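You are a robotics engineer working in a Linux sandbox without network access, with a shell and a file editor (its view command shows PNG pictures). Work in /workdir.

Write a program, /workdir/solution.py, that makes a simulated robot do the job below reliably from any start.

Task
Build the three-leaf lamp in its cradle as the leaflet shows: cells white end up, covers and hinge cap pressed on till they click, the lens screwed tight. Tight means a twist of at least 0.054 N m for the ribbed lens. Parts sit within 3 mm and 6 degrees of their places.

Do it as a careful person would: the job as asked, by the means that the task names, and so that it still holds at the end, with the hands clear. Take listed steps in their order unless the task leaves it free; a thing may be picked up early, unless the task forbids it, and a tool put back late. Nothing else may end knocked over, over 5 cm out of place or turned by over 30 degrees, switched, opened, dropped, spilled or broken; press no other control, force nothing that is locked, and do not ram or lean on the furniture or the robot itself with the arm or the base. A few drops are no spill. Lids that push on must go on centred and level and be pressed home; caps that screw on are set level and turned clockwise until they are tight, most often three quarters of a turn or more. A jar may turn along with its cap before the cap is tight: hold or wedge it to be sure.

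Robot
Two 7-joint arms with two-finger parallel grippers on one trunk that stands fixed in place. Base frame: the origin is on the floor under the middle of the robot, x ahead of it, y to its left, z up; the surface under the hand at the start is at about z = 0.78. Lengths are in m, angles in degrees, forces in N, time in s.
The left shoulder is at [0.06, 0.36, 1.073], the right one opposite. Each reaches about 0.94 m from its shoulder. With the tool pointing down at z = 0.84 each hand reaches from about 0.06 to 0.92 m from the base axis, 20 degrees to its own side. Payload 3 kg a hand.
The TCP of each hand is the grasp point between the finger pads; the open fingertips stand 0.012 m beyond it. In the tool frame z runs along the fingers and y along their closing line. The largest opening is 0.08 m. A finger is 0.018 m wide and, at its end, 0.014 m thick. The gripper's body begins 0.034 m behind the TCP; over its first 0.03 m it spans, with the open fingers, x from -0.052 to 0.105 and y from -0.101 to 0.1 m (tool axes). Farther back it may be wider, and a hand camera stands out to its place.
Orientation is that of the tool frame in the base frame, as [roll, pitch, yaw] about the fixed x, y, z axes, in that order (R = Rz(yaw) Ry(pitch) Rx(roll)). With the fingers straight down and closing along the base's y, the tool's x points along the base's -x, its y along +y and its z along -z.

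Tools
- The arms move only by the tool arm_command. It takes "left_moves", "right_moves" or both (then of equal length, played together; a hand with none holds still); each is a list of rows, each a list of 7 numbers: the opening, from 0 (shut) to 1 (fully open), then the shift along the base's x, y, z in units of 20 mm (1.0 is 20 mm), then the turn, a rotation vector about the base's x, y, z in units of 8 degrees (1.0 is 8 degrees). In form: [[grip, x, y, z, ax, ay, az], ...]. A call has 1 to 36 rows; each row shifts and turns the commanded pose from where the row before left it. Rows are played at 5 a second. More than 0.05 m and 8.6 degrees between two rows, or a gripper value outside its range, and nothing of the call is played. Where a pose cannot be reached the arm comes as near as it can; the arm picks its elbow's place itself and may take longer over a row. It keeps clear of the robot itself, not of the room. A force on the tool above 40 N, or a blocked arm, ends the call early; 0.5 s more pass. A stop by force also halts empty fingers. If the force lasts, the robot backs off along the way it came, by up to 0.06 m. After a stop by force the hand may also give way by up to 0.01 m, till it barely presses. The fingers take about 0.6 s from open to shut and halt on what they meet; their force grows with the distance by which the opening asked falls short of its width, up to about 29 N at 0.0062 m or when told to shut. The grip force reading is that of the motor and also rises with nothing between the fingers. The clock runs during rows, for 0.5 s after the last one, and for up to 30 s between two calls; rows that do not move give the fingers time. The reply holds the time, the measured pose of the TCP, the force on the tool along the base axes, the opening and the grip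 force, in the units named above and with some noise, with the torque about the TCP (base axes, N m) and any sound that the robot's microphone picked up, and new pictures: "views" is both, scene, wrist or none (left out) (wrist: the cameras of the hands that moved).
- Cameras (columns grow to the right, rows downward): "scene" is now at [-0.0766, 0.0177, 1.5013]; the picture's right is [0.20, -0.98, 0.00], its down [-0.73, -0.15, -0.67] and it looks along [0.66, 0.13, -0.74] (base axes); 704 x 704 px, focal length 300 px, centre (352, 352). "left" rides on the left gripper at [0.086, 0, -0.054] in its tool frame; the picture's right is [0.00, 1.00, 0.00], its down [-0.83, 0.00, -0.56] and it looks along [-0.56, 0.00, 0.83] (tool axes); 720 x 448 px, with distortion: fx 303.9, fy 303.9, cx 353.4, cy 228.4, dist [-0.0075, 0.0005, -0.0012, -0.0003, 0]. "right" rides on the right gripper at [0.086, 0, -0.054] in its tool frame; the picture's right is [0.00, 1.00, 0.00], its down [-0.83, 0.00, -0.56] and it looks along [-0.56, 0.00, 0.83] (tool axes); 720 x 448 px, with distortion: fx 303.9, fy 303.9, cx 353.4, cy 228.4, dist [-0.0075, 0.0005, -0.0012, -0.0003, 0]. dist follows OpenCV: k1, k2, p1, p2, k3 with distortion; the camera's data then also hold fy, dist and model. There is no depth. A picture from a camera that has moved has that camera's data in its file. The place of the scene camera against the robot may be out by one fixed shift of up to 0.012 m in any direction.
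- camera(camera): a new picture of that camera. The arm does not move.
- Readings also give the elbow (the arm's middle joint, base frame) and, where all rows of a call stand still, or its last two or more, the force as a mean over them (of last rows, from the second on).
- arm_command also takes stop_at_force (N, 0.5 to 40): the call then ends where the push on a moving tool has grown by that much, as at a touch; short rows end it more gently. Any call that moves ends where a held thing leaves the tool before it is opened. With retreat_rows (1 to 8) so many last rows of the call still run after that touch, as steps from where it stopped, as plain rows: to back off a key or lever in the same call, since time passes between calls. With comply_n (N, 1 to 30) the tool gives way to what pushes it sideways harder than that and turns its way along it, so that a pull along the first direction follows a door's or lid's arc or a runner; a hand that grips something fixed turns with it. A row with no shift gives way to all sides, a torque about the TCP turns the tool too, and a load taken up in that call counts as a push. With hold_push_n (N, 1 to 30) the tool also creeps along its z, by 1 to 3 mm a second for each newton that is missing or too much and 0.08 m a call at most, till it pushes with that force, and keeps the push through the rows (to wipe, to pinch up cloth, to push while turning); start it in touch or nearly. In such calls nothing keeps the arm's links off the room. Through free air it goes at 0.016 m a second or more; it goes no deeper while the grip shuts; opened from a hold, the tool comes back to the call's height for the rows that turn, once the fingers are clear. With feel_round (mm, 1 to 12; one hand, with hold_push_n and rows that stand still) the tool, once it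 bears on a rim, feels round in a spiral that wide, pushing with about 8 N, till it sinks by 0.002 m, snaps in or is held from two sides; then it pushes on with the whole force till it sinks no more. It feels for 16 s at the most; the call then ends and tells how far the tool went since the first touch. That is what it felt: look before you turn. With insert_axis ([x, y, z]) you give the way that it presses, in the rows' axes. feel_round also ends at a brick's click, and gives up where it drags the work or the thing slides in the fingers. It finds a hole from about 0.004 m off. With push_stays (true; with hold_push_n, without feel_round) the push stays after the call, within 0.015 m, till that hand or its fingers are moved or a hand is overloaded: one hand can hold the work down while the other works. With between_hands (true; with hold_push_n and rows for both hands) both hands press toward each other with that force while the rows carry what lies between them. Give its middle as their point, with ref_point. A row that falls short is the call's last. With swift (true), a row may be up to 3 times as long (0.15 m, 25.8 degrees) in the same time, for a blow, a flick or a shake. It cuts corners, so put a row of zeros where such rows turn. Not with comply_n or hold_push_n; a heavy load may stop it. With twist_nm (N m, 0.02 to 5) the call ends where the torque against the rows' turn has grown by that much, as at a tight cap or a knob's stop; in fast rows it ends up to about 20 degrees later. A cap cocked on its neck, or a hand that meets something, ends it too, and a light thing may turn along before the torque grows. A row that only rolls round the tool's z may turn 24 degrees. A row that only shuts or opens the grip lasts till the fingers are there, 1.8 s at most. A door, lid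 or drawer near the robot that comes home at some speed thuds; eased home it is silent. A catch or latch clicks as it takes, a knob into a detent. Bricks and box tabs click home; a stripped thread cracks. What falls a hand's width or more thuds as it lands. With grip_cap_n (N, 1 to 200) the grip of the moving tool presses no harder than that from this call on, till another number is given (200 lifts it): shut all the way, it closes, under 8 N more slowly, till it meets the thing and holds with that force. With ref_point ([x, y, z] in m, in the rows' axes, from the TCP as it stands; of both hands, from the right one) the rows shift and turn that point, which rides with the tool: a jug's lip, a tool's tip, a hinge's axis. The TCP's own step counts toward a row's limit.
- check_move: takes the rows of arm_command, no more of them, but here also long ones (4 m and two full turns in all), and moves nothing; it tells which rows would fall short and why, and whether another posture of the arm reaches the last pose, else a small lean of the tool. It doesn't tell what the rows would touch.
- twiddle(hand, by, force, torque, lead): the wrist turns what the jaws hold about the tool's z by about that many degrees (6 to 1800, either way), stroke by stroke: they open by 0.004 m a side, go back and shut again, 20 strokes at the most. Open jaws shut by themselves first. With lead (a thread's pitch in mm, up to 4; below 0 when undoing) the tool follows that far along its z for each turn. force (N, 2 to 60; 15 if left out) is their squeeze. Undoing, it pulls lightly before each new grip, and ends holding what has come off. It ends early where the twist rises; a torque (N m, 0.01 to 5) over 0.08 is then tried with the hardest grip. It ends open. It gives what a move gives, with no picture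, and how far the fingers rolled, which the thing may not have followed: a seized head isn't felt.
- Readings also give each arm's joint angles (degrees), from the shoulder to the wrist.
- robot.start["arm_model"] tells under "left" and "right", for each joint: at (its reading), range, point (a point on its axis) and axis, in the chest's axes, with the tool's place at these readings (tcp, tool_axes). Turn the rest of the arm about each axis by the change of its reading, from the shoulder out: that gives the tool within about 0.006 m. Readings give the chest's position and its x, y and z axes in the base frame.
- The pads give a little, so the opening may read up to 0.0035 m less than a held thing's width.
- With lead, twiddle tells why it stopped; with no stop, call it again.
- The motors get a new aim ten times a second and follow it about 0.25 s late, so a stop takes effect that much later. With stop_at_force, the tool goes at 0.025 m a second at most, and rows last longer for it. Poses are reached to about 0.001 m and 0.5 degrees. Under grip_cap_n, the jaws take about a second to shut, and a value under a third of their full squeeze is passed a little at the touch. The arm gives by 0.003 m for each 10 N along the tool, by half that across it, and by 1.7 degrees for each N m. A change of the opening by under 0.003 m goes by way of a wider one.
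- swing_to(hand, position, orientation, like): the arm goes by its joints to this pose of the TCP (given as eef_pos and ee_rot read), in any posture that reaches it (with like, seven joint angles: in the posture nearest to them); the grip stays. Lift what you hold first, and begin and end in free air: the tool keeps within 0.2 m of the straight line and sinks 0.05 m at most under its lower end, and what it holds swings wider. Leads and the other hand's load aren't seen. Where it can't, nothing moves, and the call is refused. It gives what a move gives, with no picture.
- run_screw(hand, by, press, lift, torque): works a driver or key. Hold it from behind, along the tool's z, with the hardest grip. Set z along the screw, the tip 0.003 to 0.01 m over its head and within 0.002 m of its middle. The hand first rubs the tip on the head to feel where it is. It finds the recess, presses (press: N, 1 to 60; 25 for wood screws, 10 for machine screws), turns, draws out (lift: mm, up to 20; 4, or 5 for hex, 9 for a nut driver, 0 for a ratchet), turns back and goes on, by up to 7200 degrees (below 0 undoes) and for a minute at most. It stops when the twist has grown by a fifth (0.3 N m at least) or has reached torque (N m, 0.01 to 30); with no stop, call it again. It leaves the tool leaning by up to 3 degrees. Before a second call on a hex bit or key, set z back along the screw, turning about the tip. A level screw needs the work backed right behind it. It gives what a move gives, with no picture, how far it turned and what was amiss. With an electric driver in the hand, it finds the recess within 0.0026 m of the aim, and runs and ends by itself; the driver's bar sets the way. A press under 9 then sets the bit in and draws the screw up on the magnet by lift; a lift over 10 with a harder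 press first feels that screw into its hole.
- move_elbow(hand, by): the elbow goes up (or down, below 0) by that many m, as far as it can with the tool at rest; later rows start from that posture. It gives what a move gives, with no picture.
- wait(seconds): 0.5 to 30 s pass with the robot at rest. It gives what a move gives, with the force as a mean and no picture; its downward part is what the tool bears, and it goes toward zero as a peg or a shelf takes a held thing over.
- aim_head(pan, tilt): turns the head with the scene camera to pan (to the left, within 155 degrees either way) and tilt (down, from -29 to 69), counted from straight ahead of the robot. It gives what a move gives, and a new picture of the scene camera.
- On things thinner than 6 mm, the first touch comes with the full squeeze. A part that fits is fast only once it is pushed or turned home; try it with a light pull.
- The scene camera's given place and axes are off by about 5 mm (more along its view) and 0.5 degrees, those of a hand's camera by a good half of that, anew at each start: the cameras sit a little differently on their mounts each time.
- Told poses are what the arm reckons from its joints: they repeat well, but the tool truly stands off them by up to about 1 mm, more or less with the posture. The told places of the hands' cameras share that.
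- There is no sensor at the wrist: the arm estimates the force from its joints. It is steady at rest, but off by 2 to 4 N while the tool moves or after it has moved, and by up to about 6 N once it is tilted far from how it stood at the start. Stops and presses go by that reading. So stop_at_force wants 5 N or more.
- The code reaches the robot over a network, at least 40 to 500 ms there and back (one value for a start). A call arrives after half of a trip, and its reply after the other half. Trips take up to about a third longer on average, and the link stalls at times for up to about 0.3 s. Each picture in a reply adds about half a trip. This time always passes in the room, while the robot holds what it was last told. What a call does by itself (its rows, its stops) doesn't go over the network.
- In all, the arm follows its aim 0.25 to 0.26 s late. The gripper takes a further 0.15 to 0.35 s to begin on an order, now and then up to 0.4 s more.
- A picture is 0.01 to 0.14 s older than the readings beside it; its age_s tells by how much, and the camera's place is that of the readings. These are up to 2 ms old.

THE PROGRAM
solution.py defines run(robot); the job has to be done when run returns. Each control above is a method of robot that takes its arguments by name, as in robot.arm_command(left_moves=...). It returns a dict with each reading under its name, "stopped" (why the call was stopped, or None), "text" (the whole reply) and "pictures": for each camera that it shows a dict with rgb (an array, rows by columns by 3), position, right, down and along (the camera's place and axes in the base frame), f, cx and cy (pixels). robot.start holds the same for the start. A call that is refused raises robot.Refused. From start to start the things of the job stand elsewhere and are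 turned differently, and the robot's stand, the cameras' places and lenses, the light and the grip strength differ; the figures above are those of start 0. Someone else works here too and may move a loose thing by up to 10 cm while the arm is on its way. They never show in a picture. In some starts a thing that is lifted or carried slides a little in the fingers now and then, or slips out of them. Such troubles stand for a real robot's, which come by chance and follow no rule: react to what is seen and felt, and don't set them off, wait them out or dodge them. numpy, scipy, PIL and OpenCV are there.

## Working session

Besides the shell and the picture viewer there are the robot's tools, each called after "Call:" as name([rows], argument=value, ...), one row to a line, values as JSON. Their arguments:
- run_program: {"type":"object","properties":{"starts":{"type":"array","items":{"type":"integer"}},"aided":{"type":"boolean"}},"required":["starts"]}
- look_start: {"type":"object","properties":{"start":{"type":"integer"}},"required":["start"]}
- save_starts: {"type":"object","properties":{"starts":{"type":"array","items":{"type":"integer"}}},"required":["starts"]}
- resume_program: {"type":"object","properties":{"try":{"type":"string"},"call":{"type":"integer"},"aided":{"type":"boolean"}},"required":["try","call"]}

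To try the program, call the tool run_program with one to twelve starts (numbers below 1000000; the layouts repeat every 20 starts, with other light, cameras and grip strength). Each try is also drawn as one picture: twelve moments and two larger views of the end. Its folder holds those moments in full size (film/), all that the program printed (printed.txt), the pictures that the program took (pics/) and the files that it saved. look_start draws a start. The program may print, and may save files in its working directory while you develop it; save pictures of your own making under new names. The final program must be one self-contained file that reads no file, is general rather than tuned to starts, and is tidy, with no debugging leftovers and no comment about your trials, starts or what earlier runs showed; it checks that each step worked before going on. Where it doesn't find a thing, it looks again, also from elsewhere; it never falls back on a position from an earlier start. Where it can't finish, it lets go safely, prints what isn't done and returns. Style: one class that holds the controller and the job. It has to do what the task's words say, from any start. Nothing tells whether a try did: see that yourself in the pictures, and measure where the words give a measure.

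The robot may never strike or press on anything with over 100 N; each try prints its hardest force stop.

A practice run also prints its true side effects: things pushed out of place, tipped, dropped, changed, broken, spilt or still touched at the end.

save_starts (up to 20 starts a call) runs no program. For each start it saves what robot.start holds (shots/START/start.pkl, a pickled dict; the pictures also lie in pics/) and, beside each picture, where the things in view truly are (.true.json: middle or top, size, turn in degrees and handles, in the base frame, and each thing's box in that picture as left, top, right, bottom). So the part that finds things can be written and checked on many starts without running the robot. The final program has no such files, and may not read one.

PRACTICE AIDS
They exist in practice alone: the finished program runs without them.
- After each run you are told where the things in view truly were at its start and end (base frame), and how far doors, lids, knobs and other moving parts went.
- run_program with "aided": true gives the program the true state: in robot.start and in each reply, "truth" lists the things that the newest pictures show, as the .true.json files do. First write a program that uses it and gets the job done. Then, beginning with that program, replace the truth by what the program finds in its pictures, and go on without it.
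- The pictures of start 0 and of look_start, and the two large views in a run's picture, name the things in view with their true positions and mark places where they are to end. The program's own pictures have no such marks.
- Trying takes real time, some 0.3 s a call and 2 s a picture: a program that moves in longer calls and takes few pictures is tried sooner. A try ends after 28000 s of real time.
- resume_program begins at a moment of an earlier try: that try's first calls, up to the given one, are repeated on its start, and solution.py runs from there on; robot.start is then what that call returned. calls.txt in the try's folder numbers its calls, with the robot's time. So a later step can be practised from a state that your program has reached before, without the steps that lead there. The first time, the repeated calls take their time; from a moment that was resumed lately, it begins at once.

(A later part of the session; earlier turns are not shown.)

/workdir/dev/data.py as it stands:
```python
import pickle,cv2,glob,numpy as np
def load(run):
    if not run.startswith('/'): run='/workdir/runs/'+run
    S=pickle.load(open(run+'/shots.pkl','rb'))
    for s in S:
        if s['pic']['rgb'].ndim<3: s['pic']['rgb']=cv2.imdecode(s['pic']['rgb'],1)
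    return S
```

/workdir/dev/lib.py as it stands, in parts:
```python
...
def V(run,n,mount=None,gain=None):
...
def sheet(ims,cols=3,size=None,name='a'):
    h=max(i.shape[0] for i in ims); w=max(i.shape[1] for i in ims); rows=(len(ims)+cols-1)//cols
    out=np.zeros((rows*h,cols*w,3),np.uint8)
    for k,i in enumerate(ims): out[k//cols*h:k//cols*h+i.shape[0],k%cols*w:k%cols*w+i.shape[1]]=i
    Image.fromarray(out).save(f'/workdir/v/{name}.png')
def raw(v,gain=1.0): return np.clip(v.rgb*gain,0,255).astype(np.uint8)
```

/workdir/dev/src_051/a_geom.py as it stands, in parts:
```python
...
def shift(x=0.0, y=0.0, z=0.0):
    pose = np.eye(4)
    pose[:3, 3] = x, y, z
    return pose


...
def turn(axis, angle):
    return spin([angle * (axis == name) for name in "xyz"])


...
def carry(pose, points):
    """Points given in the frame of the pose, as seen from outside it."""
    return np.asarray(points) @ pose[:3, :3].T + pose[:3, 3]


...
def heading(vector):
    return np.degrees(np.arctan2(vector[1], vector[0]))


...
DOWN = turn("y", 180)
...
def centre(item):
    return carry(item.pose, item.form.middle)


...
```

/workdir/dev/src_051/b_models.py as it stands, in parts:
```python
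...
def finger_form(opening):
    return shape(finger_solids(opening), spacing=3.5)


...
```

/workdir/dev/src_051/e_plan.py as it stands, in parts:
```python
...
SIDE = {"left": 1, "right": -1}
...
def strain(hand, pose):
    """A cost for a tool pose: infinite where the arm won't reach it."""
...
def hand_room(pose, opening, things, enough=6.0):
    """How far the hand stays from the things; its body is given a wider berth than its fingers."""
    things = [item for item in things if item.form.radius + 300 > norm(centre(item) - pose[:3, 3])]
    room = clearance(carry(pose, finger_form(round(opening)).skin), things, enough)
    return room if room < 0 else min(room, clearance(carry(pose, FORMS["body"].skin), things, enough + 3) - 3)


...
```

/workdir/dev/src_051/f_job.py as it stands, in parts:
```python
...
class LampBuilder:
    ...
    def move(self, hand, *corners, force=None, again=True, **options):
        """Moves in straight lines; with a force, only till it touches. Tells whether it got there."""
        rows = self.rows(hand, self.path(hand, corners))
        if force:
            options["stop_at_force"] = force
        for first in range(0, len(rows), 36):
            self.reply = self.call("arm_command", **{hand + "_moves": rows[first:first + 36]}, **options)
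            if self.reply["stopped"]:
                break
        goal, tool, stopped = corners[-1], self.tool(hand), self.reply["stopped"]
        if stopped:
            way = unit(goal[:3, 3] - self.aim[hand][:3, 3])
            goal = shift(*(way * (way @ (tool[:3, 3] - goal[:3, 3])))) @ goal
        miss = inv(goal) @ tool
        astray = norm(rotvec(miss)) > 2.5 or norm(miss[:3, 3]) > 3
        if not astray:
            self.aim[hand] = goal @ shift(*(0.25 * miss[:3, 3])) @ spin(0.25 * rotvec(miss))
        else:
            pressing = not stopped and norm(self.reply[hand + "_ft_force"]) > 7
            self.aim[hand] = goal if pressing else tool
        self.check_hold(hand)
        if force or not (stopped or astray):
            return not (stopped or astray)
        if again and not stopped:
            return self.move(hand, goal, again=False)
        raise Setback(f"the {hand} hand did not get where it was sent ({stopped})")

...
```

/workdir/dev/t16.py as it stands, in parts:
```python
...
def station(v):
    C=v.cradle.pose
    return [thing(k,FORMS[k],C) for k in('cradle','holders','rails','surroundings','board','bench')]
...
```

Call:
run_program(starts=[34,35,36,38,42,45,47,49,50,51], aided=true)

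```text
start 34: the program ran to its end; ended at 694 s after 424 calls; force stops 0; side effects: none; picture: runs/052_start34/film.png
truly, at the start (base frame, m): orange hub middle [0.689, 0.26, 0.825], turned -70.0 degrees; purple cell middle [0.569, 0.311, 0.813], turned -92.0 degrees; grey leaf middle [0.514, 0.388, 0.794], turned -94.0 degrees; light strip middle [0.547, -0.155, 0.8], turned -90.0 degrees; purple cell middle [0.553, 0.25, 0.813], turned -90.0 degrees; grey leaf middle [0.625, 0.365, 0.794], turned 90.0 degrees; light strip middle [0.625, -0.155, 0.8], turned -90.0 degrees; purple cell middle [0.572, 0.205, 0.813], turned -3.0 degrees; grey leaf middle [0.745, 0.412, 0.795], turned -24.0 degrees; light strip middle [0.703, -0.155, 0.8], turned -90.0 degrees; opal cover middle [0.532, -0.296, 0.794], turned -81.0 degrees; opal cover middle [0.647, -0.267, 0.794], turned 20.0 degrees; opal cover middle [0.705, -0.4, 0.786], turned -21.0 degrees; orange hinge cap middle [0.693, 0.146, 0.801], turned -90.0 degrees; ribbed lens middle [0.79, -0.262, 0.793], turned -62.0 degrees; lamp cradle middle [0.622, 0.05, 0.825], turned -90.0 degrees
truly, at the end (base frame, m): orange hub middle [0.598, 0.056, 0.833], turned 30.0 degrees; grey leaf middle [0.681, 0.05, 0.863], turned -1.0 degrees; grey leaf middle [0.562, 0.12, 0.863], turned 120.0 degrees; grey leaf middle [0.561, -0.018, 0.863], turned -120.0 degrees; opal cover middle [0.687, 0.05, 0.872], turned 180.0 degrees; opal cover middle [0.559, 0.125, 0.872], turned 120.0 degrees; opal cover middle [0.558, -0.024, 0.872], turned 61.0 degrees; orange hinge cap middle [0.601, 0.05, 0.881], turned -40.0 degrees; ribbed lens middle [0.601, 0.05, 0.901], turned 9.0 degrees; battery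 middle [0.538, -0.581, 0.793], turned -4.0 degrees; driver board middle [0.559, -0.6, 0.786], turned to -0.0 degrees (shut 0.0, open 170.0); driver board middle [0.612, -0.582, 0.786], turned to -0.0 degrees (shut 0.0, open 170.0); driver board middle [0.531, -0.698, 0.786], turned to -0.0 degrees (shut 0.0, open 170.0); battery middle [0.637, -0.604, 0.793], turned 174.0 degrees; battery middle [0.559, -0.716, 0.793], turned -173.0 degrees; battery middle [0.613, -0.692, 0.793], turned 9.0 degrees
truly, parts that move: battery lead turns from 0 (shut) to 110 (open) degrees: -0 at the start, -0 to -0 on the way, 0 at the end; green press button slides from 0 (shut) to 5 (open) mm: -0 at the start, -0 to -0 on the way, -0 at the end; driver board turns from 0 (shut) to 170 (open) degrees: -0 at the start, -0 to -0 on the way, -0 at the end; driver board turns from 0 (shut) to 170 (open) degrees: -0 at the start, -0 to -0 on the way, -0 at the end; driver board turns from 0 (shut) to 170 (open) degrees: -0 at the start, -0 to -0 on the way, -0 at the end
the lamp is built

start 35: the program ran to its end; ended at 896 s after 431 calls; force stops 0; side effects: none; picture: runs/052_start35/film.png
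truly, at the start (base frame, m): orange hub middle [0.739, 0.26, 0.825], turned -70.0 degrees; purple cell middle [0.745, 0.484, 0.805], turned -16.0 degrees; grey leaf middle [0.591, 0.435, 0.794], turned 74.0 degrees; light strip middle [0.597, -0.155, 0.8], turned -90.0 degrees; purple cell middle [0.603, 0.25, 0.813], turned -90.0 degrees; grey leaf middle [0.859, 0.422, 0.787], turned 98.0 degrees; light strip middle [0.675, -0.155, 0.8], turned -90.0 degrees; purple cell middle [0.603, 0.205, 0.813], turned -90.0 degrees; grey leaf middle [0.779, 0.385, 0.794], turned -87.0 degrees; light strip middle [0.753, -0.155, 0.8], turned -90.0 degrees; opal cover middle [0.791, -0.238, 0.794], turned -174.0 degrees; opal cover middle [0.578, -0.26, 0.794], turned 57.0 degrees; opal cover middle [0.759, -0.344, 0.792], turned -124.0 degrees; orange hinge cap middle [0.743, 0.146, 0.801], turned -90.0 degrees; ribbed lens middle [0.743, -0.042, 0.801], turned -90.0 degrees; lamp cradle middle [0.672, 0.05, 0.825], turned -90.0 degrees
truly, at the end (base frame, m): orange hub middle [0.648, 0.056, 0.833], turned 28.0 degrees; grey leaf middle [0.73, 0.049, 0.863], turned 0.0 degrees; grey leaf middle [0.611, -0.018, 0.863], turned -120.0 degrees; grey leaf middle [0.612, 0.12, 0.863], turned 120.0 degrees; opal cover middle [0.609, 0.125, 0.872], turned -60.0 degrees; opal cover middle [0.737, 0.049, 0.872], turned 0.0 degrees; opal cover middle [0.607, -0.024, 0.872], turned -120.0 degrees; orange hinge cap middle [0.651, 0.05, 0.881], turned -55.0 degrees; ribbed lens middle [0.651, 0.05, 0.901], turned -122.0 degrees; battery middle [0.588, -0.581, 0.793], turned -4.0 degrees; driver board middle [0.609, -0.6, 0.786], turned to -0.0 degrees (shut 0.0, open 170.0);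 driver board middle [0.581, -0.698, 0.786], turned to -0.0 degrees (shut 0.0, open 170.0); driver board middle [0.662, -0.582, 0.786], turned to -0.0 degrees (shut 0.0, open 170.0); battery middle [0.609, -0.716, 0.793], turned -173.0 degrees
truly, parts that move: battery lead turns from 0 (shut) to 110 (open) degrees: -0 at the start, -0 to -0 on the way, 0 at the end; green press button slides from 0 (shut) to 5 (open) mm: -0 at the start, -0 to -0 on the way, -0 at the end; driver board turns from 0 (shut) to 170 (open) degrees: -0 at the start, -0 to -0 on the way, -0 at the end; driver board turns from 0 (shut) to 170 (open) degrees: -0 at the start, -0 to -0 on the way, -0 at the end; driver board turns from 0 (shut) to 170 (open) degrees: -0 at the start, -0 to -0 on the way, -0 at the end
the lamp is built

start 36: the program ran to its end; ended at 753 s after 453 calls; force stops 0; side effects: none; picture: runs/052_start36/film.png
truly, at the start (base frame, m): orange hub middle [0.589, 0.21, 0.825], turned -70.0 degrees; purple cell middle [0.469, 0.415, 0.787], turned 179.0 degrees; grey leaf middle [0.447, 0.315, 0.794], turned 90.0 degrees; light strip middle [0.447, -0.205, 0.8], turned -90.0 degrees; purple cell middle [0.453, 0.2, 0.813], turned -90.0 degrees; grey leaf middle [0.525, 0.315, 0.794], turned 90.0 degrees; light strip middle [0.525, -0.205, 0.8], turned -90.0 degrees; purple cell middle [0.453, 0.155, 0.813], turned -90.0 degrees; grey leaf middle [0.609, 0.387, 0.794], turned 72.0 degrees; light strip middle [0.603, -0.205, 0.8], turned -90.0 degrees; opal cover middle [0.419, -0.358, 0.794], turned -33.0 degrees; opal cover middle [0.53, -0.389, 0.793], turned -113.0 degrees; opal cover middle [0.63, -0.367, 0.794], turned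 -35.0 degrees; orange hinge cap middle [0.593, 0.096, 0.801], turned -90.0 degrees; ribbed lens middle [0.593, -0.092, 0.801], turned -90.0 degrees; lamp leaflet middle [0.774, 0.021, 0.913], turned -90.0 degrees
truly, at the end (base frame, m): orange hub middle [0.498, 0.006, 0.833], turned 30.0 degrees; grey leaf middle [0.581, 0.0, 0.863], turned 0.0 degrees; grey leaf middle [0.461, -0.068, 0.863], turned -120.0 degrees; grey leaf middle [0.462, 0.069, 0.863], turned 119.0 degrees; opal cover middle [0.587, -0.001, 0.872], turned 0.0 degrees; opal cover middle [0.458, -0.074, 0.872], turned -120.0 degrees; opal cover middle [0.458, 0.075, 0.872], turned 119.0 degrees; orange hinge cap middle [0.501, 0.0, 0.881], turned -49.0 degrees; ribbed lens middle [0.501, 0.0, 0.901], turned -93.0 degrees; battery middle [0.438, -0.63, 0.793], turned -4.0 degrees; driver board middle [0.459, -0.65, 0.786], turned to -0.0 degrees (shut 0.0, open 170.0); driver board middle [0.512, -0.632, 0.786], turned to -0.0 degrees (shut 0.0, open 170.0); battery middle [0.537, -0.654, 0.793], turned 174.0 degrees; battery middle [0.601, -0.63, 0.793], turned 3.0 degrees; driver board middle [0.577, -0.652, 0.786], turned to 0.0 degrees (shut 0.0, open 170.0); driver board middle [0.432, -0.748, 0.786], turned to -0.0 degrees (shut 0.0, open 170.0)
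truly, parts that move: press ram slides from 0 (shut) to 105 (open) mm: 0 at the start, 0 to 0 on the way, 0 at the end; battery lead turns from 0 (shut) to 110 (open) degrees: -0 at the start, -0 to -0 on the way, -0 at the end; green press button slides from 0 (shut) to 5 (open) mm: -0 at the start, -0 to -0 on the way, -0 at the end; driver board turns from 0 (shut) to 170 (open) degrees: -0 at the start, -0 to -0 on the way, -0 at the end; driver board turns from 0 (shut) to 170 (open) degrees: -0 at the start, -0 to -0 on the way, -0 at the end; driver board turns from 0 (shut) to 170 (open) degrees: -0 at the start, -0 to -0 on the way, -0 at the end; driver board turns from 0 (shut) to 170 (open) degrees: 0 at the start, 0 to 0 on the way, 0 at the end; driver board turns from 0 (shut) to 170 (open) degrees: -0 at the start, -0 to -0 on the way, -0 at the end
the lamp is built

start 38: the program ran to its end; ended at 783 s after 449 calls; force stops 0; side effects: none; picture: runs/052_start38/film.png
truly, at the start (base frame, m): orange hub middle [0.639, 0.36, 0.825], turned -70.0 degrees; purple cell middle [0.488, 0.383, 0.813], turned 164.0 degrees; grey leaf middle [0.474, 0.528, 0.794], turned -77.0 degrees; light strip middle [0.497, -0.055, 0.8], turned -90.0 degrees; purple cell middle [0.503, 0.35, 0.813], turned -90.0 degrees; grey leaf middle [0.575, 0.466, 0.794], turned 90.0 degrees; light strip middle [0.575, -0.055, 0.8], turned -90.0 degrees; purple cell middle [0.559, 0.291, 0.813], turned 95.0 degrees; grey leaf middle [0.656, 0.538, 0.793], turned -112.0 degrees; light strip middle [0.653, -0.055, 0.8], turned -90.0 degrees; opal cover middle [0.438, -0.092, 0.788], turned 88.0 degrees; opal cover middle [0.548, -0.249, 0.792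], turned 127.0 degrees; opal cover middle [0.64, -0.251, 0.792], turned 93.0 degrees; orange hinge cap middle [0.643, 0.246, 0.801], turned -90.0 degrees; ribbed lens middle [0.739, -0.212, 0.793], turned 29.0 degrees; lamp cradle middle [0.572, 0.15, 0.825], turned -90.0 degrees
truly, at the end (base frame, m): orange hub middle [0.548, 0.156, 0.833], turned 30.0 degrees; grey leaf middle [0.631, 0.15, 0.863], turned -1.0 degrees; grey leaf middle [0.511, 0.082, 0.863], turned -120.0 degrees; grey leaf middle [0.512, 0.22, 0.863], turned 120.0 degrees; opal cover middle [0.637, 0.15, 0.872], turned -1.0 degrees; opal cover middle [0.508, 0.077, 0.872], turned 60.0 degrees; opal cover middle [0.509, 0.225, 0.872], turned 120.0 degrees; orange hinge cap middle [0.551, 0.15, 0.881], turned -59.0 degrees; ribbed lens middle [0.551, 0.15, 0.901], turned 107.0 degrees; battery middle [0.488, -0.48, 0.793], turned -4.0 degrees; driver board middle [0.509, -0.5, 0.786], turned to -0.0 degrees (shut 0.0, open 170.0); driver board middle [0.482, -0.598, 0.786], turned to -0.0 degrees (shut 0.0, open 170.0); battery middle [0.509, -0.616, 0.793], turned -173.0 degrees; battery middle [0.563, -0.592, 0.793], turned 9.0 degrees; driver board middle [0.562, -0.482, 0.786], turned to -0.0 degrees (shut 0.0, open 170.0); battery middle [0.587, -0.504, 0.793], turned 174.0 degrees
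truly, parts that move: battery lead turns from 0 (shut) to 110 (open) degrees: -0 at the start, -0 to -0 on the way, -0 at the end; green press button slides from 0 (shut) to 5 (open) mm: -0 at the start, -0 to -0 on the way, -0 at the end; driver board turns from 0 (shut) to 170 (open) degrees: -0 at the start, -0 to -0 on the way, -0 at the end; driver board turns from 0 (shut) to 170 (open) degrees: -0 at the start, -0 to -0 on the way, -0 at the end; driver board turns from 0 (shut) to 170 (open) degrees: -0 at the start, -0 to -0 on the way, -0 at the end; driver board turns from 0 (shut) to 170 (open) degrees: -0 at the start, -0 to -0 on the way, -0 at the end
the lamp is built

start 42: the program ran to its end; ended at 771 s after 455 calls; force stops 0; side effects: none; picture: runs/052_start42/film.png
truly, at the start (base frame, m): orange hub middle [0.639, 0.16, 0.825], turned -70.0 degrees; purple cell middle [0.521, 0.344, 0.805], turned -85.0 degrees; grey leaf middle [0.713, 0.328, 0.791], turned -98.0 degrees; light strip middle [0.497, -0.255, 0.8], turned -90.0 degrees; purple cell middle [0.511, 0.131, 0.813], turned -100.0 degrees; grey leaf middle [0.575, 0.265, 0.794], turned 90.0 degrees; light strip middle [0.575, -0.255, 0.8], turned -90.0 degrees; purple cell middle [0.524, 0.088, 0.813], turned 2.0 degrees; grey leaf middle [0.653, 0.265, 0.794], turned 90.0 degrees; light strip middle [0.653, -0.255, 0.8], turned -90.0 degrees; opal cover middle [0.462, -0.454, 0.791], turned 93.0 degrees; opal cover middle [0.575, -0.372, 0.794], turned -90.0 degrees; opal cover middle [0.671, -0.396, 0.794], turned -84.0 degrees; orange hinge cap middle [0.643, 0.046, 0.801], turned -90.0 degrees; ribbed lens middle [0.643, -0.142, 0.801],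 turned -90.0 degrees; lamp cradle middle [0.572, -0.05, 0.825], turned -90.0 degrees
truly, at the end (base frame, m): orange hub middle [0.548, -0.044, 0.833], turned 31.0 degrees; grey leaf middle [0.511, 0.019, 0.863], turned 119.0 degrees; grey leaf middle [0.63, -0.05, 0.863], turned 0.0 degrees; grey leaf middle [0.511, -0.118, 0.863], turned -120.0 degrees; opal cover middle [0.508, 0.025, 0.872], turned 120.0 degrees; opal cover middle [0.637, -0.05, 0.872], turned 180.0 degrees; opal cover middle [0.508, -0.124, 0.872], turned -120.0 degrees; orange hinge cap middle [0.551, -0.05, 0.881], turned -47.0 degrees; ribbed lens middle [0.551, -0.05, 0.901], turned -114.0 degrees; battery middle [0.488, -0.68, 0.793], turned -4.0 degrees; driver board middle [0.509, -0.7, 0.786], turned to -0.0 degrees (shut 0.0, open 170.0); driver board middle [0.562, -0.682, 0.786], turned to -0.0 degrees (shut 0.0, open 170.0); battery middle [0.587, -0.704, 0.793], turned 174.0 degrees; battery middle [0.651, -0.68, 0.793], turned 3.0 degrees; driver board middle [0.482, -0.798, 0.786], turned to -0.0 degrees (shut 0.0, open 170.0)
truly, parts that move: battery lead turns from 0 (shut) to 110 (open) degrees: -0 at the start, -0 to -0 on the way, -0 at the end; green press button slides from 0 (shut) to 5 (open) mm: -0 at the start, -0 to -0 on the way, -0 at the end; driver board turns from 0 (shut) to 170 (open) degrees: -0 at the start, -0 to -0 on the way, -0 at the end; driver board turns from 0 (shut) to 170 (open) degrees: -0 at the start, -0 to -0 on the way, -0 at the end; driver board turns from 0 (shut) to 170 (open) degrees: -0 at the start, -0 to -0 on the way, -0 at the end; driver board turns from 0 (shut) to 170 (open) degrees: -0 at the start, -0 to -0 on the way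, -0 at the end
setback: the cover slipped out of the fingers
setback: the cover is not where it was
the lamp is built

start 45: the program ran to its end; ended at 897 s after 444 calls; force stops 0; side effects: none; picture: runs/052_start45/film.png
truly, at the start (base frame, m): orange hub middle [0.639, 0.26, 0.825], turned -70.0 degrees; purple cell middle [0.503, 0.295, 0.813], turned -90.0 degrees; grey leaf middle [0.472, 0.436, 0.794], turned 58.0 degrees; light strip middle [0.497, -0.155, 0.8], turned -90.0 degrees; purple cell middle [0.503, 0.25, 0.813], turned -90.0 degrees; grey leaf middle [0.575, 0.365, 0.794], turned 90.0 degrees; light strip middle [0.575, -0.155, 0.8], turned -90.0 degrees; purple cell middle [0.524, 0.204, 0.813], turned 100.0 degrees; grey leaf middle [0.728, 0.403, 0.786], turned 94.0 degrees; light strip middle [0.653, -0.155, 0.8], turned -90.0 degrees; opal cover middle [0.497, -0.272, 0.794], turned -90.0 degrees; opal cover middle [0.575, -0.272, 0.794], turned -90.0 degrees; opal cover middle [0.644, -0.357, 0.791], turned 97.0 degrees; orange hinge cap middle [0.643, 0.146, 0.801], turned -90.0 degrees; ribbed lens middle [0.748, -0.226, 0.793], turned -103.0 degrees; lamp leaflet middle [0.812, 0.045, 0.913], turned -91.0 degrees
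truly, at the end (base frame, m): orange hub middle [0.548, 0.056, 0.833], turned 30.0 degrees; grey leaf middle [0.63, 0.05, 0.863], turned 0.0 degrees; grey leaf middle [0.512, 0.12, 0.863], turned 120.0 degrees; grey leaf middle [0.511, -0.018, 0.863], turned -120.0 degrees; opal cover middle [0.509, 0.125, 0.872], turned -60.0 degrees; opal cover middle [0.637, 0.05, 0.872], turned -180.0 degrees; opal cover middle [0.508, -0.024, 0.872], turned 60.0 degrees; orange hinge cap middle [0.551, 0.05, 0.881], turned -42.0 degrees; ribbed lens middle [0.551, 0.05, 0.901], turned -38.0 degrees; battery middle [0.488, -0.58, 0.793], turned -4.0 degrees; driver board middle [0.509, -0.6, 0.786], turned to -0.0 degrees (shut 0.0, open 170.0); driver board middle [0.562, -0.582, 0.786], turned to -0.0 degrees (shut 0.0, open 170.0); battery middle [0.587, -0.604, 0.793], turned 174.0 degrees; driver board middle [0.482, -0.698, 0.786], turned to -0.0 degrees (shut 0.0, open 170.0); battery middle [0.509, -0.716, 0.793], turned -173.0 degrees; battery middle [0.563, -0.692, 0.793], turned 9.0 degrees
truly, parts that move: press ram slides from 0 (shut) to 105 (open) mm: 0 at the start, 0 to 0 on the way, 0 at the end; battery lead turns from 0 (shut) to 110 (open) degrees: -0 at the start, -0 to -0 on the way, 0 at the end; green press button slides from 0 (shut) to 5 (open) mm: -0 at the start, -0 to -0 on the way, -0 at the end; driver board turns from 0 (shut) to 170 (open) degrees: -0 at the start, -0 to -0 on the way, -0 at the end; driver board turns from 0 (shut) to 170 (open) degrees: -0 at the start, -0 to -0 on the way, -0 at the end; driver board turns from 0 (shut) to 170 (open) degrees: -0 at the start, -0 to -0 on the way, -0 at the end
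the lamp is built

start 47: the program ran to its end; ended at 751 s after 420 calls; force stops 0; side effects: none; picture: runs/052_start47/film.png
truly, at the start (base frame, m): orange hub middle [0.639, 0.16, 0.825], turned -70.0 degrees; purple cell middle [0.503, 0.195, 0.813], turned -90.0 degrees; grey leaf middle [0.477, 0.326, 0.794], turned -129.0 degrees; light strip middle [0.497, -0.255, 0.8], turned -90.0 degrees; purple cell middle [0.503, 0.15, 0.813], turned -90.0 degrees; grey leaf middle [0.585, 0.328, 0.794], turned -73.0 degrees; light strip middle [0.575, -0.255, 0.8], turned -90.0 degrees; purple cell middle [0.535, 0.099, 0.813], turned 118.0 degrees; grey leaf middle [0.678, 0.332, 0.794], turned -102.0 degrees; light strip middle [0.653, -0.255, 0.8], turned -90.0 degrees; opal cover middle [0.459, -0.371, 0.794], turned -5.0 degrees; opal cover middle [0.617, -0.504, 0.786], turned 167.0 degrees; opal cover middle [0.721, -0.336, 0.791], turned -18.0 degrees; orange hinge cap middle [0.643, 0.046, 0.801], turned -90.0 degrees; ribbed lens middle [0.558, -0.424, 0.801], turned -54.0 degrees; lamp cradle middle [0.572, -0.05, 0.825], turned -90.0 degrees
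truly, at the end (base frame, m): orange hub middle [0.548, -0.044, 0.833], turned 31.0 degrees; grey leaf middle [0.63, -0.05, 0.863], turned -1.0 degrees; grey leaf middle [0.511, 0.019, 0.863], turned 119.0 degrees; grey leaf middle [0.511, -0.119, 0.863], turned -120.0 degrees; opal cover middle [0.637, -0.05, 0.872], turned 0.0 degrees; opal cover middle [0.508, 0.025, 0.872], turned -61.0 degrees; opal cover middle [0.508, -0.125, 0.872], turned 60.0 degrees; orange hinge cap middle [0.551, -0.05, 0.881], turned 2.0 degrees; ribbed lens middle [0.551, -0.05, 0.901], turned -23.0 degrees; battery middle [0.488, -0.68, 0.793], turned -4.0 degrees; driver board middle [0.509, -0.7, 0.786], turned to -0.0 degrees (shut 0.0, open 170.0); driver board middle [0.562, -0.682, 0.786], turned to -0.0 degrees (shut 0.0, open 170.0); battery middle [0.587, -0.704, 0.793], turned 174.0 degrees
truly, parts that move: battery lead turns from 0 (shut) to 110 (open) degrees: -0 at the start, -0 to -0 on the way, -0 at the end; green press button slides from 0 (shut) to 5 (open) mm: -0 at the start, -0 to -0 on the way, -0 at the end; driver board turns from 0 (shut) to 170 (open) degrees: -0 at the start, -0 to -0 on the way, -0 at the end; press ram slides from 0 (shut) to 105 (open) mm: 0 at the start, 0 to 0 on the way, 0 at the end; driver board turns from 0 (shut) to 170 (open) degrees: -0 at the start, -0 to -0 on the way, -0 at the end; driver board turns from 0 (shut) to 170 (open) degrees: -0 at the start, -0 to -0 on the way, -0 at the end
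the lamp is built

start 49: the program ran to its end; ended at 702 s after 439 calls; force stops 0; side effects: none; picture: runs/052_start49/film.png
truly, at the start (base frame, m): orange hub middle [0.739, 0.21, 0.825], turned -70.0 degrees; purple cell middle [0.689, 0.285, 0.813], turned -35.0 degrees; grey leaf middle [0.587, 0.386, 0.794], turned 138.0 degrees; light strip middle [0.597, -0.205, 0.8], turned -90.0 degrees; purple cell middle [0.603, 0.2, 0.813], turned -90.0 degrees; grey leaf middle [0.761, 0.397, 0.792], turned 32.0 degrees; light strip middle [0.675, -0.205, 0.8], turned -90.0 degrees; purple cell middle [0.603, 0.155, 0.813], turned -90.0 degrees; grey leaf middle [0.8, 0.314, 0.794], turned -9.0 degrees; light strip middle [0.753, -0.205, 0.8], turned -90.0 degrees; opal cover middle [0.597, -0.322, 0.794], turned -90.0 degrees; opal cover middle [0.773, -0.448, 0.786], turned -137.0 degrees; opal cover middle [0.696, -0.33, 0.794], turned -18.0 degrees; orange hinge cap middle [0.743, 0.096, 0.801], turned -90.0 degrees; ribbed lens middle [0.743, -0.092, 0.801], turned -90.0 degrees; lamp cradle middle [0.672, 0.0, 0.825], turned -90.0 degrees
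truly, at the end (base frame, m): orange hub middle [0.648, 0.006, 0.833], turned 29.0 degrees; grey leaf middle [0.611, -0.068, 0.863], turned -120.0 degrees; grey leaf middle [0.612, 0.07, 0.863], turned 120.0 degrees; grey leaf middle [0.731, 0.0, 0.863], turned 0.0 degrees; opal cover middle [0.738, 0.0, 0.872], turned 179.0 degrees; opal cover middle [0.608, -0.073, 0.872], turned -120.0 degrees; opal cover middle [0.609, 0.076, 0.872], turned 120.0 degrees; orange hinge cap middle [0.651, 0.0, 0.881], turned -105.0 degrees; ribbed lens middle [0.651, 0.0, 0.901], turned -122.0 degrees; battery middle [0.588, -0.63, 0.793], turned -4.0 degrees; driver board middle [0.609, -0.65, 0.786], turned to -0.0 degrees (shut 0.0, open 170.0); driver board middle [0.662, -0.632, 0.786], turned to -0.0 degrees (shut 0.0, open 170.0)
truly, parts that move: battery lead turns from 0 (shut) to 110 (open) degrees: -0 at the start, -0 to -0 on the way, 0 at the end; green press button slides from 0 (shut) to 5 (open) mm: -0 at the start, -0 to -0 on the way, -0 at the end; driver board turns from 0 (shut) to 170 (open) degrees: -0 at the start, -0 to -0 on the way, -0 at the end; driver board turns from 0 (shut) to 170 (open) degrees: -0 at the start, -0 to -0 on the way, -0 at the end; driver board turns from 0 (shut) to 170 (open) degrees: -0 at the start, -0 to -0 on the way, -0 at the end
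setback: the leaf is not where it was
the lamp is built

start 50: the program ran to its end; ended at 889 s after 443 calls; force stops 0; side effects: none; picture: runs/052_start50/film.png
truly, at the start (base frame, m): orange hub middle [0.6, 0.154, 0.825], turned -107.0 degrees; purple cell middle [0.62, 0.258, 0.813], turned -143.0 degrees; grey leaf middle [0.466, 0.336, 0.794], turned -61.0 degrees; light strip middle [0.497, -0.255, 0.8], turned -90.0 degrees; purple cell middle [0.503, 0.15, 0.813], turned -90.0 degrees; grey leaf middle [0.575, 0.265, 0.794], turned 90.0 degrees; light strip middle [0.575, -0.255, 0.8], turned -90.0 degrees; purple cell middle [0.503, 0.105, 0.813], turned -90.0 degrees; grey leaf middle [0.696, 0.268, 0.794], turned 33.0 degrees; light strip middle [0.653, -0.255, 0.8], turned -90.0 degrees; opal cover middle [0.501, -0.442, 0.792], turned -32.0 degrees; opal cover middle [0.596, -0.443, 0.793], turned 68.0 degrees; opal cover middle [0.704, -0.443, 0.79], turned 8.0 degrees; orange hinge cap middle [0.643, 0.046, 0.801], turned -90.0 degrees; ribbed lens middle [0.643, -0.142, 0.801], turned -90.0 degrees; battery middle [0.488, -0.68, 0.793], turned -4.0 degrees
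truly, at the end (base frame, m): orange hub middle [0.548, -0.056, 0.833], turned 150.0 degrees; grey leaf middle [0.512, 0.02, 0.863], turned 120.0 degrees; grey leaf middle [0.631, -0.05, 0.863], turned -1.0 degrees; grey leaf middle [0.511, -0.118, 0.863], turned -120.0 degrees; opal cover middle [0.509, 0.026, 0.872], turned 120.0 degrees; opal cover middle [0.637, -0.05, 0.872], turned 0.0 degrees; opal cover middle [0.508, -0.124, 0.872], turned 60.0 degrees; orange hinge cap middle [0.551, -0.05, 0.881], turned -57.0 degrees; ribbed lens middle [0.551, -0.05, 0.901], turned -114.0 degrees; battery middle [0.488, -0.68, 0.793], turned -4.0 degrees; driver board middle [0.509, -0.7, 0.786], turned to -0.0 degrees (shut 0.0, open 170.0); driver board middle [0.562, -0.682, 0.786], turned to -0.0 degrees (shut 0.0, open 170.0); battery middle [0.587, -0.704, 0.793], turned 174.0 degrees; battery middle [0.651, -0.68, 0.793], turned 3.0 degrees; driver board middle [0.482, -0.798, 0.786], turned to -0.0 degrees (shut 0.0, open 170.0)
truly, parts that move: battery lead turns from 0 (shut) to 110 (open) degrees: -0 at the start, -0 to -0 on the way, -0 at the end; green press button slides from 0 (shut) to 5 (open) mm: -0 at the start, -0 to -0 on the way, -0 at the end; driver board turns from 0 (shut) to 170 (open) degrees: -0 at the start, -0 to -0 on the way, -0 at the end; driver board turns from 0 (shut) to 170 (open) degrees: -0 at the start, -0 to -0 on the way, -0 at the end; driver board turns from 0 (shut) to 170 (open) degrees: -0 at the start, -0 to -0 on the way, -0 at the end; driver board turns from 0 (shut) to 170 (open) degrees: -0 at the start, -0 to -0 on the way, -0 at the end
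setback: the cover is not where it was
the lamp is built

start 51: the program ran to its end; ended at 731 s after 349 calls; force stops 0; side effects: none; picture: runs/052_start51/film.png
truly, at the start (base frame, m): orange hub middle [0.589, 0.26, 0.825], turned -70.0 degrees; purple cell middle [0.401, 0.506, 0.805], turned -140.0 degrees; grey leaf middle [0.697, 0.472, 0.787], turned -7.0 degrees; light strip middle [0.447, -0.155, 0.8], turned -90.0 degrees; purple cell middle [0.453, 0.25, 0.813], turned -90.0 degrees; grey leaf middle [0.48, 0.396, 0.794], turned 98.0 degrees; light strip middle [0.525, -0.155, 0.8], turned -90.0 degrees; purple cell middle [0.488, 0.194, 0.813], turned 17.0 degrees; grey leaf middle [0.603, 0.365, 0.794], turned 90.0 degrees; light strip middle [0.603, -0.155, 0.8], turned -90.0 degrees; opal cover middle [0.486, -0.361, 0.791], turned 87.0 degrees; opal cover middle [0.672, -0.257, 0.791], turned -154.0 degrees; opal cover middle [0.652, -0.387, 0.786], turned 165.0 degrees; orange hinge cap middle [0.593, 0.146, 0.801], turned -90.0 degrees; ribbed lens middle [0.593, -0.042, 0.801], turned -90.0 degrees; lamp cradle middle [0.522, 0.05, 0.825], turned -90.0 degrees
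truly, at the end (base frame, m): orange hub middle [0.497, 0.056, 0.833], turned 30.0 degrees; purple cell middle [0.508, 0.062, 0.857], turned 173.0 degrees; grey leaf middle [0.462, -0.019, 0.863], turned -120.0 degrees; light strip middle [0.587, 0.049, 0.862], turned 180.0 degrees; purple cell middle [0.508, 0.037, 0.857], turned -84.0 degrees; grey leaf middle [0.58, 0.05, 0.863], turned 0.0 degrees; light strip middle [0.537, 0.001, 0.791], turned -156.0 degrees; purple cell middle [0.486, 0.05, 0.857], turned -9.0 degrees; grey leaf middle [0.461, 0.119, 0.863], turned 120.0 degrees; light strip middle [0.458, 0.124, 0.862], turned -60.0 degrees; opal cover middle [0.486, -0.361, 0.791], turned 87.0 degrees; opal cover middle [0.672, -0.257, 0.791], turned -154.0 degrees; opal cover middle [0.652, -0.387, 0.786], turned 165.0 degrees; orange hinge cap middle [0.593, 0.146, 0.801], turned -90.0 degrees; ribbed lens middle [0.593, -0.042, 0.801], turned -90.0 degrees; battery middle [0.438, -0.581, 0.793], turned -4.0 degrees
truly, parts that move: press ram slides from 0 (shut) to 105 (open) mm: 0 at the start, 0 to 0 on the way, 0 at the end; battery lead turns from 0 (shut) to 110 (open) degrees: -0 at the start, -0 to -0 on the way, -0 at the end; green press button slides from 0 (shut) to 5 (open) mm: -0 at the start, -0 to -0 on the way, -0 at the end
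setback: the strip slipped out of the fingers
setback: no hand can get at the strip
setback: no hand can get at the strip
setback: no hand can get at the strip
setback: no hand can get at the strip
setback: no hand can get at the strip
setback: no hand can get at the strip
setback: no hand can get at the strip
setback: no hand can get at the strip
not done: strip 3 of 3, cover 1 of 3, cover 2 of 3, cover 3 of 3, cap 1 of 1, lens 1 of 1, screwing the lens tight
```

```bash
cd /workdir && diff -rq src dev/src_051; python dev/sum.py 052 | cut -c1-260; for r in 052_start51 052_start42; do grep -B6 -A7 "slipped" runs/$r/log.txt | sed -e 's/change \[[^]]*\] //' -e 's/arm_command //' | cut -c1-190; echo; done
```

```text
052_start34 [] S_S_S__S | rolled ['714.0', '2.0'] | worst misfit 1.0 1.0 merit 0.54 end call 424 t 693.6 cpu 105
052_start35 [] S__S_S_S | rolled ['694.0', '2.0'] | worst misfit 1.3 1.4 merit 0.56 end call 431 t 895.6 cpu 103
052_start36 ['cell,0:hand over'] S_S_S__S | rolled ['699.0', '2.0'] | worst misfit 1.4 1.1 merit 0.53 end call 453 t 753.2 cpu 155
052_start38 ['hub,0:8 held'] S_S_S__S | rolled ['719.0', '2.0'] | worst misfit 1.0 1.2 merit 0.48 end call 449 t 782.5 cpu 118
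052_start42 ['cover,1:miss', 'cover,1:SETBACK the cover slipped out of the fingers call 323 v 110', 'cover,2:SETBACK the cover is not where it was call 359 v 121'] S_[thud]S__S_S | rolled ['720.0', '2.0'] | worst misfit 1.2 0.9 merit 0.57 end call 455 t 771.3 
052_start45 ['leaf,2:14 held'] S_S_S__S | rolled ['714.0', '2.0'] | worst misfit 1.5 1.1 merit 0.46 end call 444 t 897.1 cpu 113
052_start47 [] _SS_S__S | rolled ['720.0', '2.0'] | worst misfit 3.0 1.0 merit 0.60 end call 420 t 750.5 cpu 115
052_start49 ['leaf,2:SETBACK the leaf is not where it was call 184 v 66'] S__SS__S | rolled ['714.0', '3.0'] | worst misfit 3.5 3.9 merit 0.50 end call 439 t 701.7 cpu 109
052_start50 ['cover,0:SETBACK the cover is not where it was call 289 v 101'] S_S_S__S | rolled ['719.0', '9.0', '2.0'] | worst misfit 1.2 1.1 merit 0.46 end call 443 t 888.8 cpu 126
052_start51 ['strip,1:miss', 'strip,1:SETBACK the strip slipped out of the fingers call 245 v 85', 'strip,2:no plan', 'strip,2:drag', 'strip,2:SETBACK no hand can get at the strip call 276 v 95', 'strip,2:no plan', 'strip,2:drag', 'strip,2:SETBACK no hand can 
  located v84 strip 1.21 flat (525.3 -155.1 797.5 | yaw 90.0 tilt 0.1) e-t [ 0.3 -0.1  0.1] y-90.0 t0
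  plan direct right cost 6.32 grip [-0.   0.   4.8] [ 0.  0. -1.] cam -1.0 twist [0. 0. 0.] w 30 open 44 drop 20 cpu 2
   #241 right [ 525.5 -155.3  802.3] F [-0.6, -1.2, 2.0] w 0.0439 stop: None heard: None
  grasp v85 (525.0 -155.2 797.7 | yaw 90.0 tilt 0.1) e-t [ 0.  -0.2  0.3] y-90.0 t0 width 28.6
   #245 right [491.  -11.8 912.8] F [1.2, 1.4, 1.8] w 0.0 stop: stopped in row 9 (right hand): the held thing left the tool heard: None
   miss [  32.9 -135.7   -0.2] [-0.2  0.  14.6] goal [458. 124. 913.] lean/yaw [-0. -0.  0.] 120 [-4.6, 18.9, 43.8, 125.6, -19.5, 42.4, -53.1] [1.2, 1.4, 1.8] w 0.0
  SETBACK the strip slipped out of the fingers call 245 v 85
== install ('strip', 1) call 248 t 372.9 cpu 76 v 85 snaps 0
  located v87 strip 1.20 flat (603.3 -155.2 797.4 | yaw 90.1 tilt 0.3) e-t [ 0.3 -0.2  0. ] y-90.0 t0
  plan direct right cost 7.61 grip [-24.    0.    4.8] [ 0.  0. -1.] cam -1.0 twist [0. 0. 0.] w 30 open 44 drop 20 cpu 1
   #257 right [ 603.4 -179.   802.7] F [0.9, -0.7, 3.2] w 0.0439 stop: None heard: None
  grasp v88 (603.0 -154.9 797.7 | yaw 90.0 tilt 0.3) e-t [-0.   0.1  0.3] y-90.0 t0 width 28.8
   held v89 to place (0.8 0.1 48.8 | yaw 0.2 tilt 3.5) e-t [-0.7  0.6  0.6] y-60.0 t4 bias [-0.1  0.1 -0. ] hub [-0.1 -0.2  0. ]
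   held v90 to place (-0.3 -0.1 26.0 | yaw 0.2 tilt 0.1) e-t [ 0.2 -0.3  0.7] y-60.0 t0 bias [ 0.1 -0.3 -0.1] hub [ 0.1 -0.   0. ]

  located v109 cover 1.02 flat (671.4 -397.1 787.3 | yaw 95.8 tilt 0.1) e-t [ 0.4 -1.1 -0.2] y-84.0 t0
  plan direct right cost 2.34 grip [-0.  0. 17.] [ 0.  0. -1.] cam -1.0 twist [0. 0. 0.] w 40 open 54 drop 0 cpu 0
   #319 right [ 670.5 -396.4  805.2] F [-0.4, -1.1, 0.7] w 0.0541 stop: None heard: None
  grasp v110 (670.6 -396.7 787.8 | yaw 96.1 tilt 0.2) e-t [-0.3 -0.7  0.3] y-84.0 t0 width 38.9
   #323 right [ 587.7 -183.1  914.8] F [1.0, 0.8, -1.6] w 0.0 stop: stopped in row 11 (right hand): the held thing left the tool heard: thud
   miss [  79.7 -206.6   -0.1] [-0.   0.  12.2] goal [507.7  23.3 914.6] lean/yaw [0.  0.1 0. ] 120 [-7.2, 15.5, 25.8, 125.3, -10.2, 41.2, -82.5] [1.0, 0.8, -1.6] w 0.0
  SETBACK the cover slipped out of the fingers call 323 v 110
== install ('cover', 1) call 325 t 493.6 cpu 92 v 110 snaps 1
  located v112 cover 0.96  (461.5 -453.5 785.0 | yaw 92.5 tilt 7.6) e-t [-0.3 -0.3  0.5] y93.0 t8
  plan direct right cost 1.82 grip [-0.  0. 17.] [ 0.  0. -1.] cam -1.0 twist [0. 0. 0.] w 40 open 54 drop 0 cpu 0
   #334 right [ 462.3 -455.   802.8] F [0.1, 0.3, 2.3] w 0.0536 stop: None heard: None
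  grasp v113 (461.4 -453.0 785.2 | yaw 92.6 tilt 7.1) e-t [-0.4  0.2  0.6] y93.0 t8 width 38.9
   held v114 to place (0.9 0.6 31.1 | yaw 0.1 tilt 1.3) e-t [-0.3  0.7  0.1] y120.0 t1 bias [-0.3 -0.2 -0.4] hub [ 0.7 -0.5 -0.2]
   held v115 to place (0.1 -0.3 10.0 | yaw 0.1 tilt 0.4) e-t [-1.1  0.5  0.1] y120.0 t0 bias [-0.2 -0.  -0.3] hub [ 0.3 -0.4 -0.2]
```

```bash
cd /workdir && for f in runs/0[1-5]*/log.txt; do if grep -q "slipped" $f && ! grep -q FORCED $f; then echo "$(dirname $f | cut -c6-) $(grep -B2 slipped $f | grep -E '^   #' | head -1 | sed -E 's/arm_command //; s/F \[[^]]*\]//' | cut -c1-130) $(grep slipped $f | head -1 | cut -c11-30)"; fi; done; echo "full natural runs:" $(grep -L -E "FORCED|ERR|STAGED" runs/0[2-5]*/log.txt | xargs grep -l "screw_lens" | wc -l); grep located runs/052_start51/log.txt | tail -1
cd dev; cat > t96.py <<'EOF'
from lib import *
v=V('052_start51',95); cr=v.station[0].pose
p=[i for i in v.loose if i.kind=='strip'][0]; things=[w for w in v.world if w is not p]
print(carry(inv(cr),centre(p)),heading((inv(cr)@p.pose)[:3,0]))
# least r on the bisector at which a fingertip reaches z=2 above the board
for opening in (0,80):
 for name,tilts in (('y',(0,25,40,45,50,53,56)),('x',(10,15,20,24))):
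  if opening==0 and name=='x': continue
  for t in tilts:
    best=None
    for r in range(40,135,3):
      for yaw in range(0,360,10):
        for s in (1,-1):
          R=turn('z',yaw)@turn(name,s*t)@DOWN
          pts=carry(R,finger_form(opening).skin); low=pts[pts[:,2]<pts[:,2].min()+0.5]
          d=carry(turn('z',-60),(1,0,0)); tip=low[np.argmin(low@d)] if opening else low.mean(0)
          q=shift(*(carry(cr,r*d+(0,0,2))-tip))@R
          if hand_room(q,opening,things)>1 and min(strain(h,q) for h in SIDE)<9: best=(r,yaw,s); break
        if best: break
      if best: break
    print(opening,name,t,best)
EOF
timeout 500 python t96.py
```

```text
020_start9    #243 right [630.7 -95.5 911.7]  w 0.0 stop: stopped in row 21 (right hand): the held thing left the tool heard: None the strip slipped ou
023_start9    #247 right [ 645.8 -108.   911.8]  w 0.0 stop: stopped in row 19 (right hand): the held thing left the tool heard: None the strip slipped ou
027_start2    #37 left [632.5 154.2 884.3]  w 0.0 stop: stopped in row 3 (left hand): the held thing left the tool heard: None the hub slipped out 
028_start12    #266 right [ 625.9 -203.7  851.4]  w 0.0 stop: stopped in row 3 (right hand): the held thing left the tool heard: None the strip slipped ou
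028_start18    #243 right [506.1 207.8 931.2]  w 0.0 stop: stopped in row 11 (right hand): the held thing left the tool heard: None the strip slipped ou
031_start55    #148 left [592.5 441.2 841.7]  w 0.0 stop: stopped in row 3 (left hand): the held thing left the tool heard: None the cell slipped out
034_start46    #37 left [532.5 352.9 884.5]  w 0.0 stop: stopped in row 3 (left hand): the held thing left the tool heard: None the hub slipped out 
052_start42    #323 right [ 587.7 -183.1  914.8]  w 0.0 stop: stopped in row 11 (right hand): the held thing left the tool heard: thud the cover slipped ou
052_start51    #245 right [491.  -11.8 912.8]  w 0.0 stop: stopped in row 9 (right hand): the held thing left the tool heard: None the strip slipped ou
full natural runs: 64
  located v123 strip 1.17 flat (536.8 -0.2 788.2 | yaw 23.7 tilt 0.1) e-t [-0.2 -1.2 -0.2] y-156.0 t0
[ 35.84 -48.48   2.58] 23.697042123636706
0 y 0 None
0 y 25 (91, 120, -1)
0 y 40 (82, 300, 1)
0 y 45 None
0 y 50 None
0 y 53 None
0 y 56 None
80 y 0 (82, 60, 1)
80 y 25 (73, 320, 1)
80 y 40 (58, 320, 1)
80 y 45 (55, 320, 1)
80 y 50 (52, 320, 1)
80 y 53 None
80 y 56 None
80 x 10 (91, 100, -1)
80 x 15 (97, 130, 1)
80 x 20 (100, 120, 1)
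80 x 24 (100, 110, 1)
```

```bash
cd /workdir/dev; cat > t97.py <<'EOF'
from lib import *
ims=[]
for n in (94,95):
    v=V('052_start51',n); ims.append(raw(v,1.1))
sheet(ims,cols=2)
EOF
python t97.py
```

```text
(no output)
```

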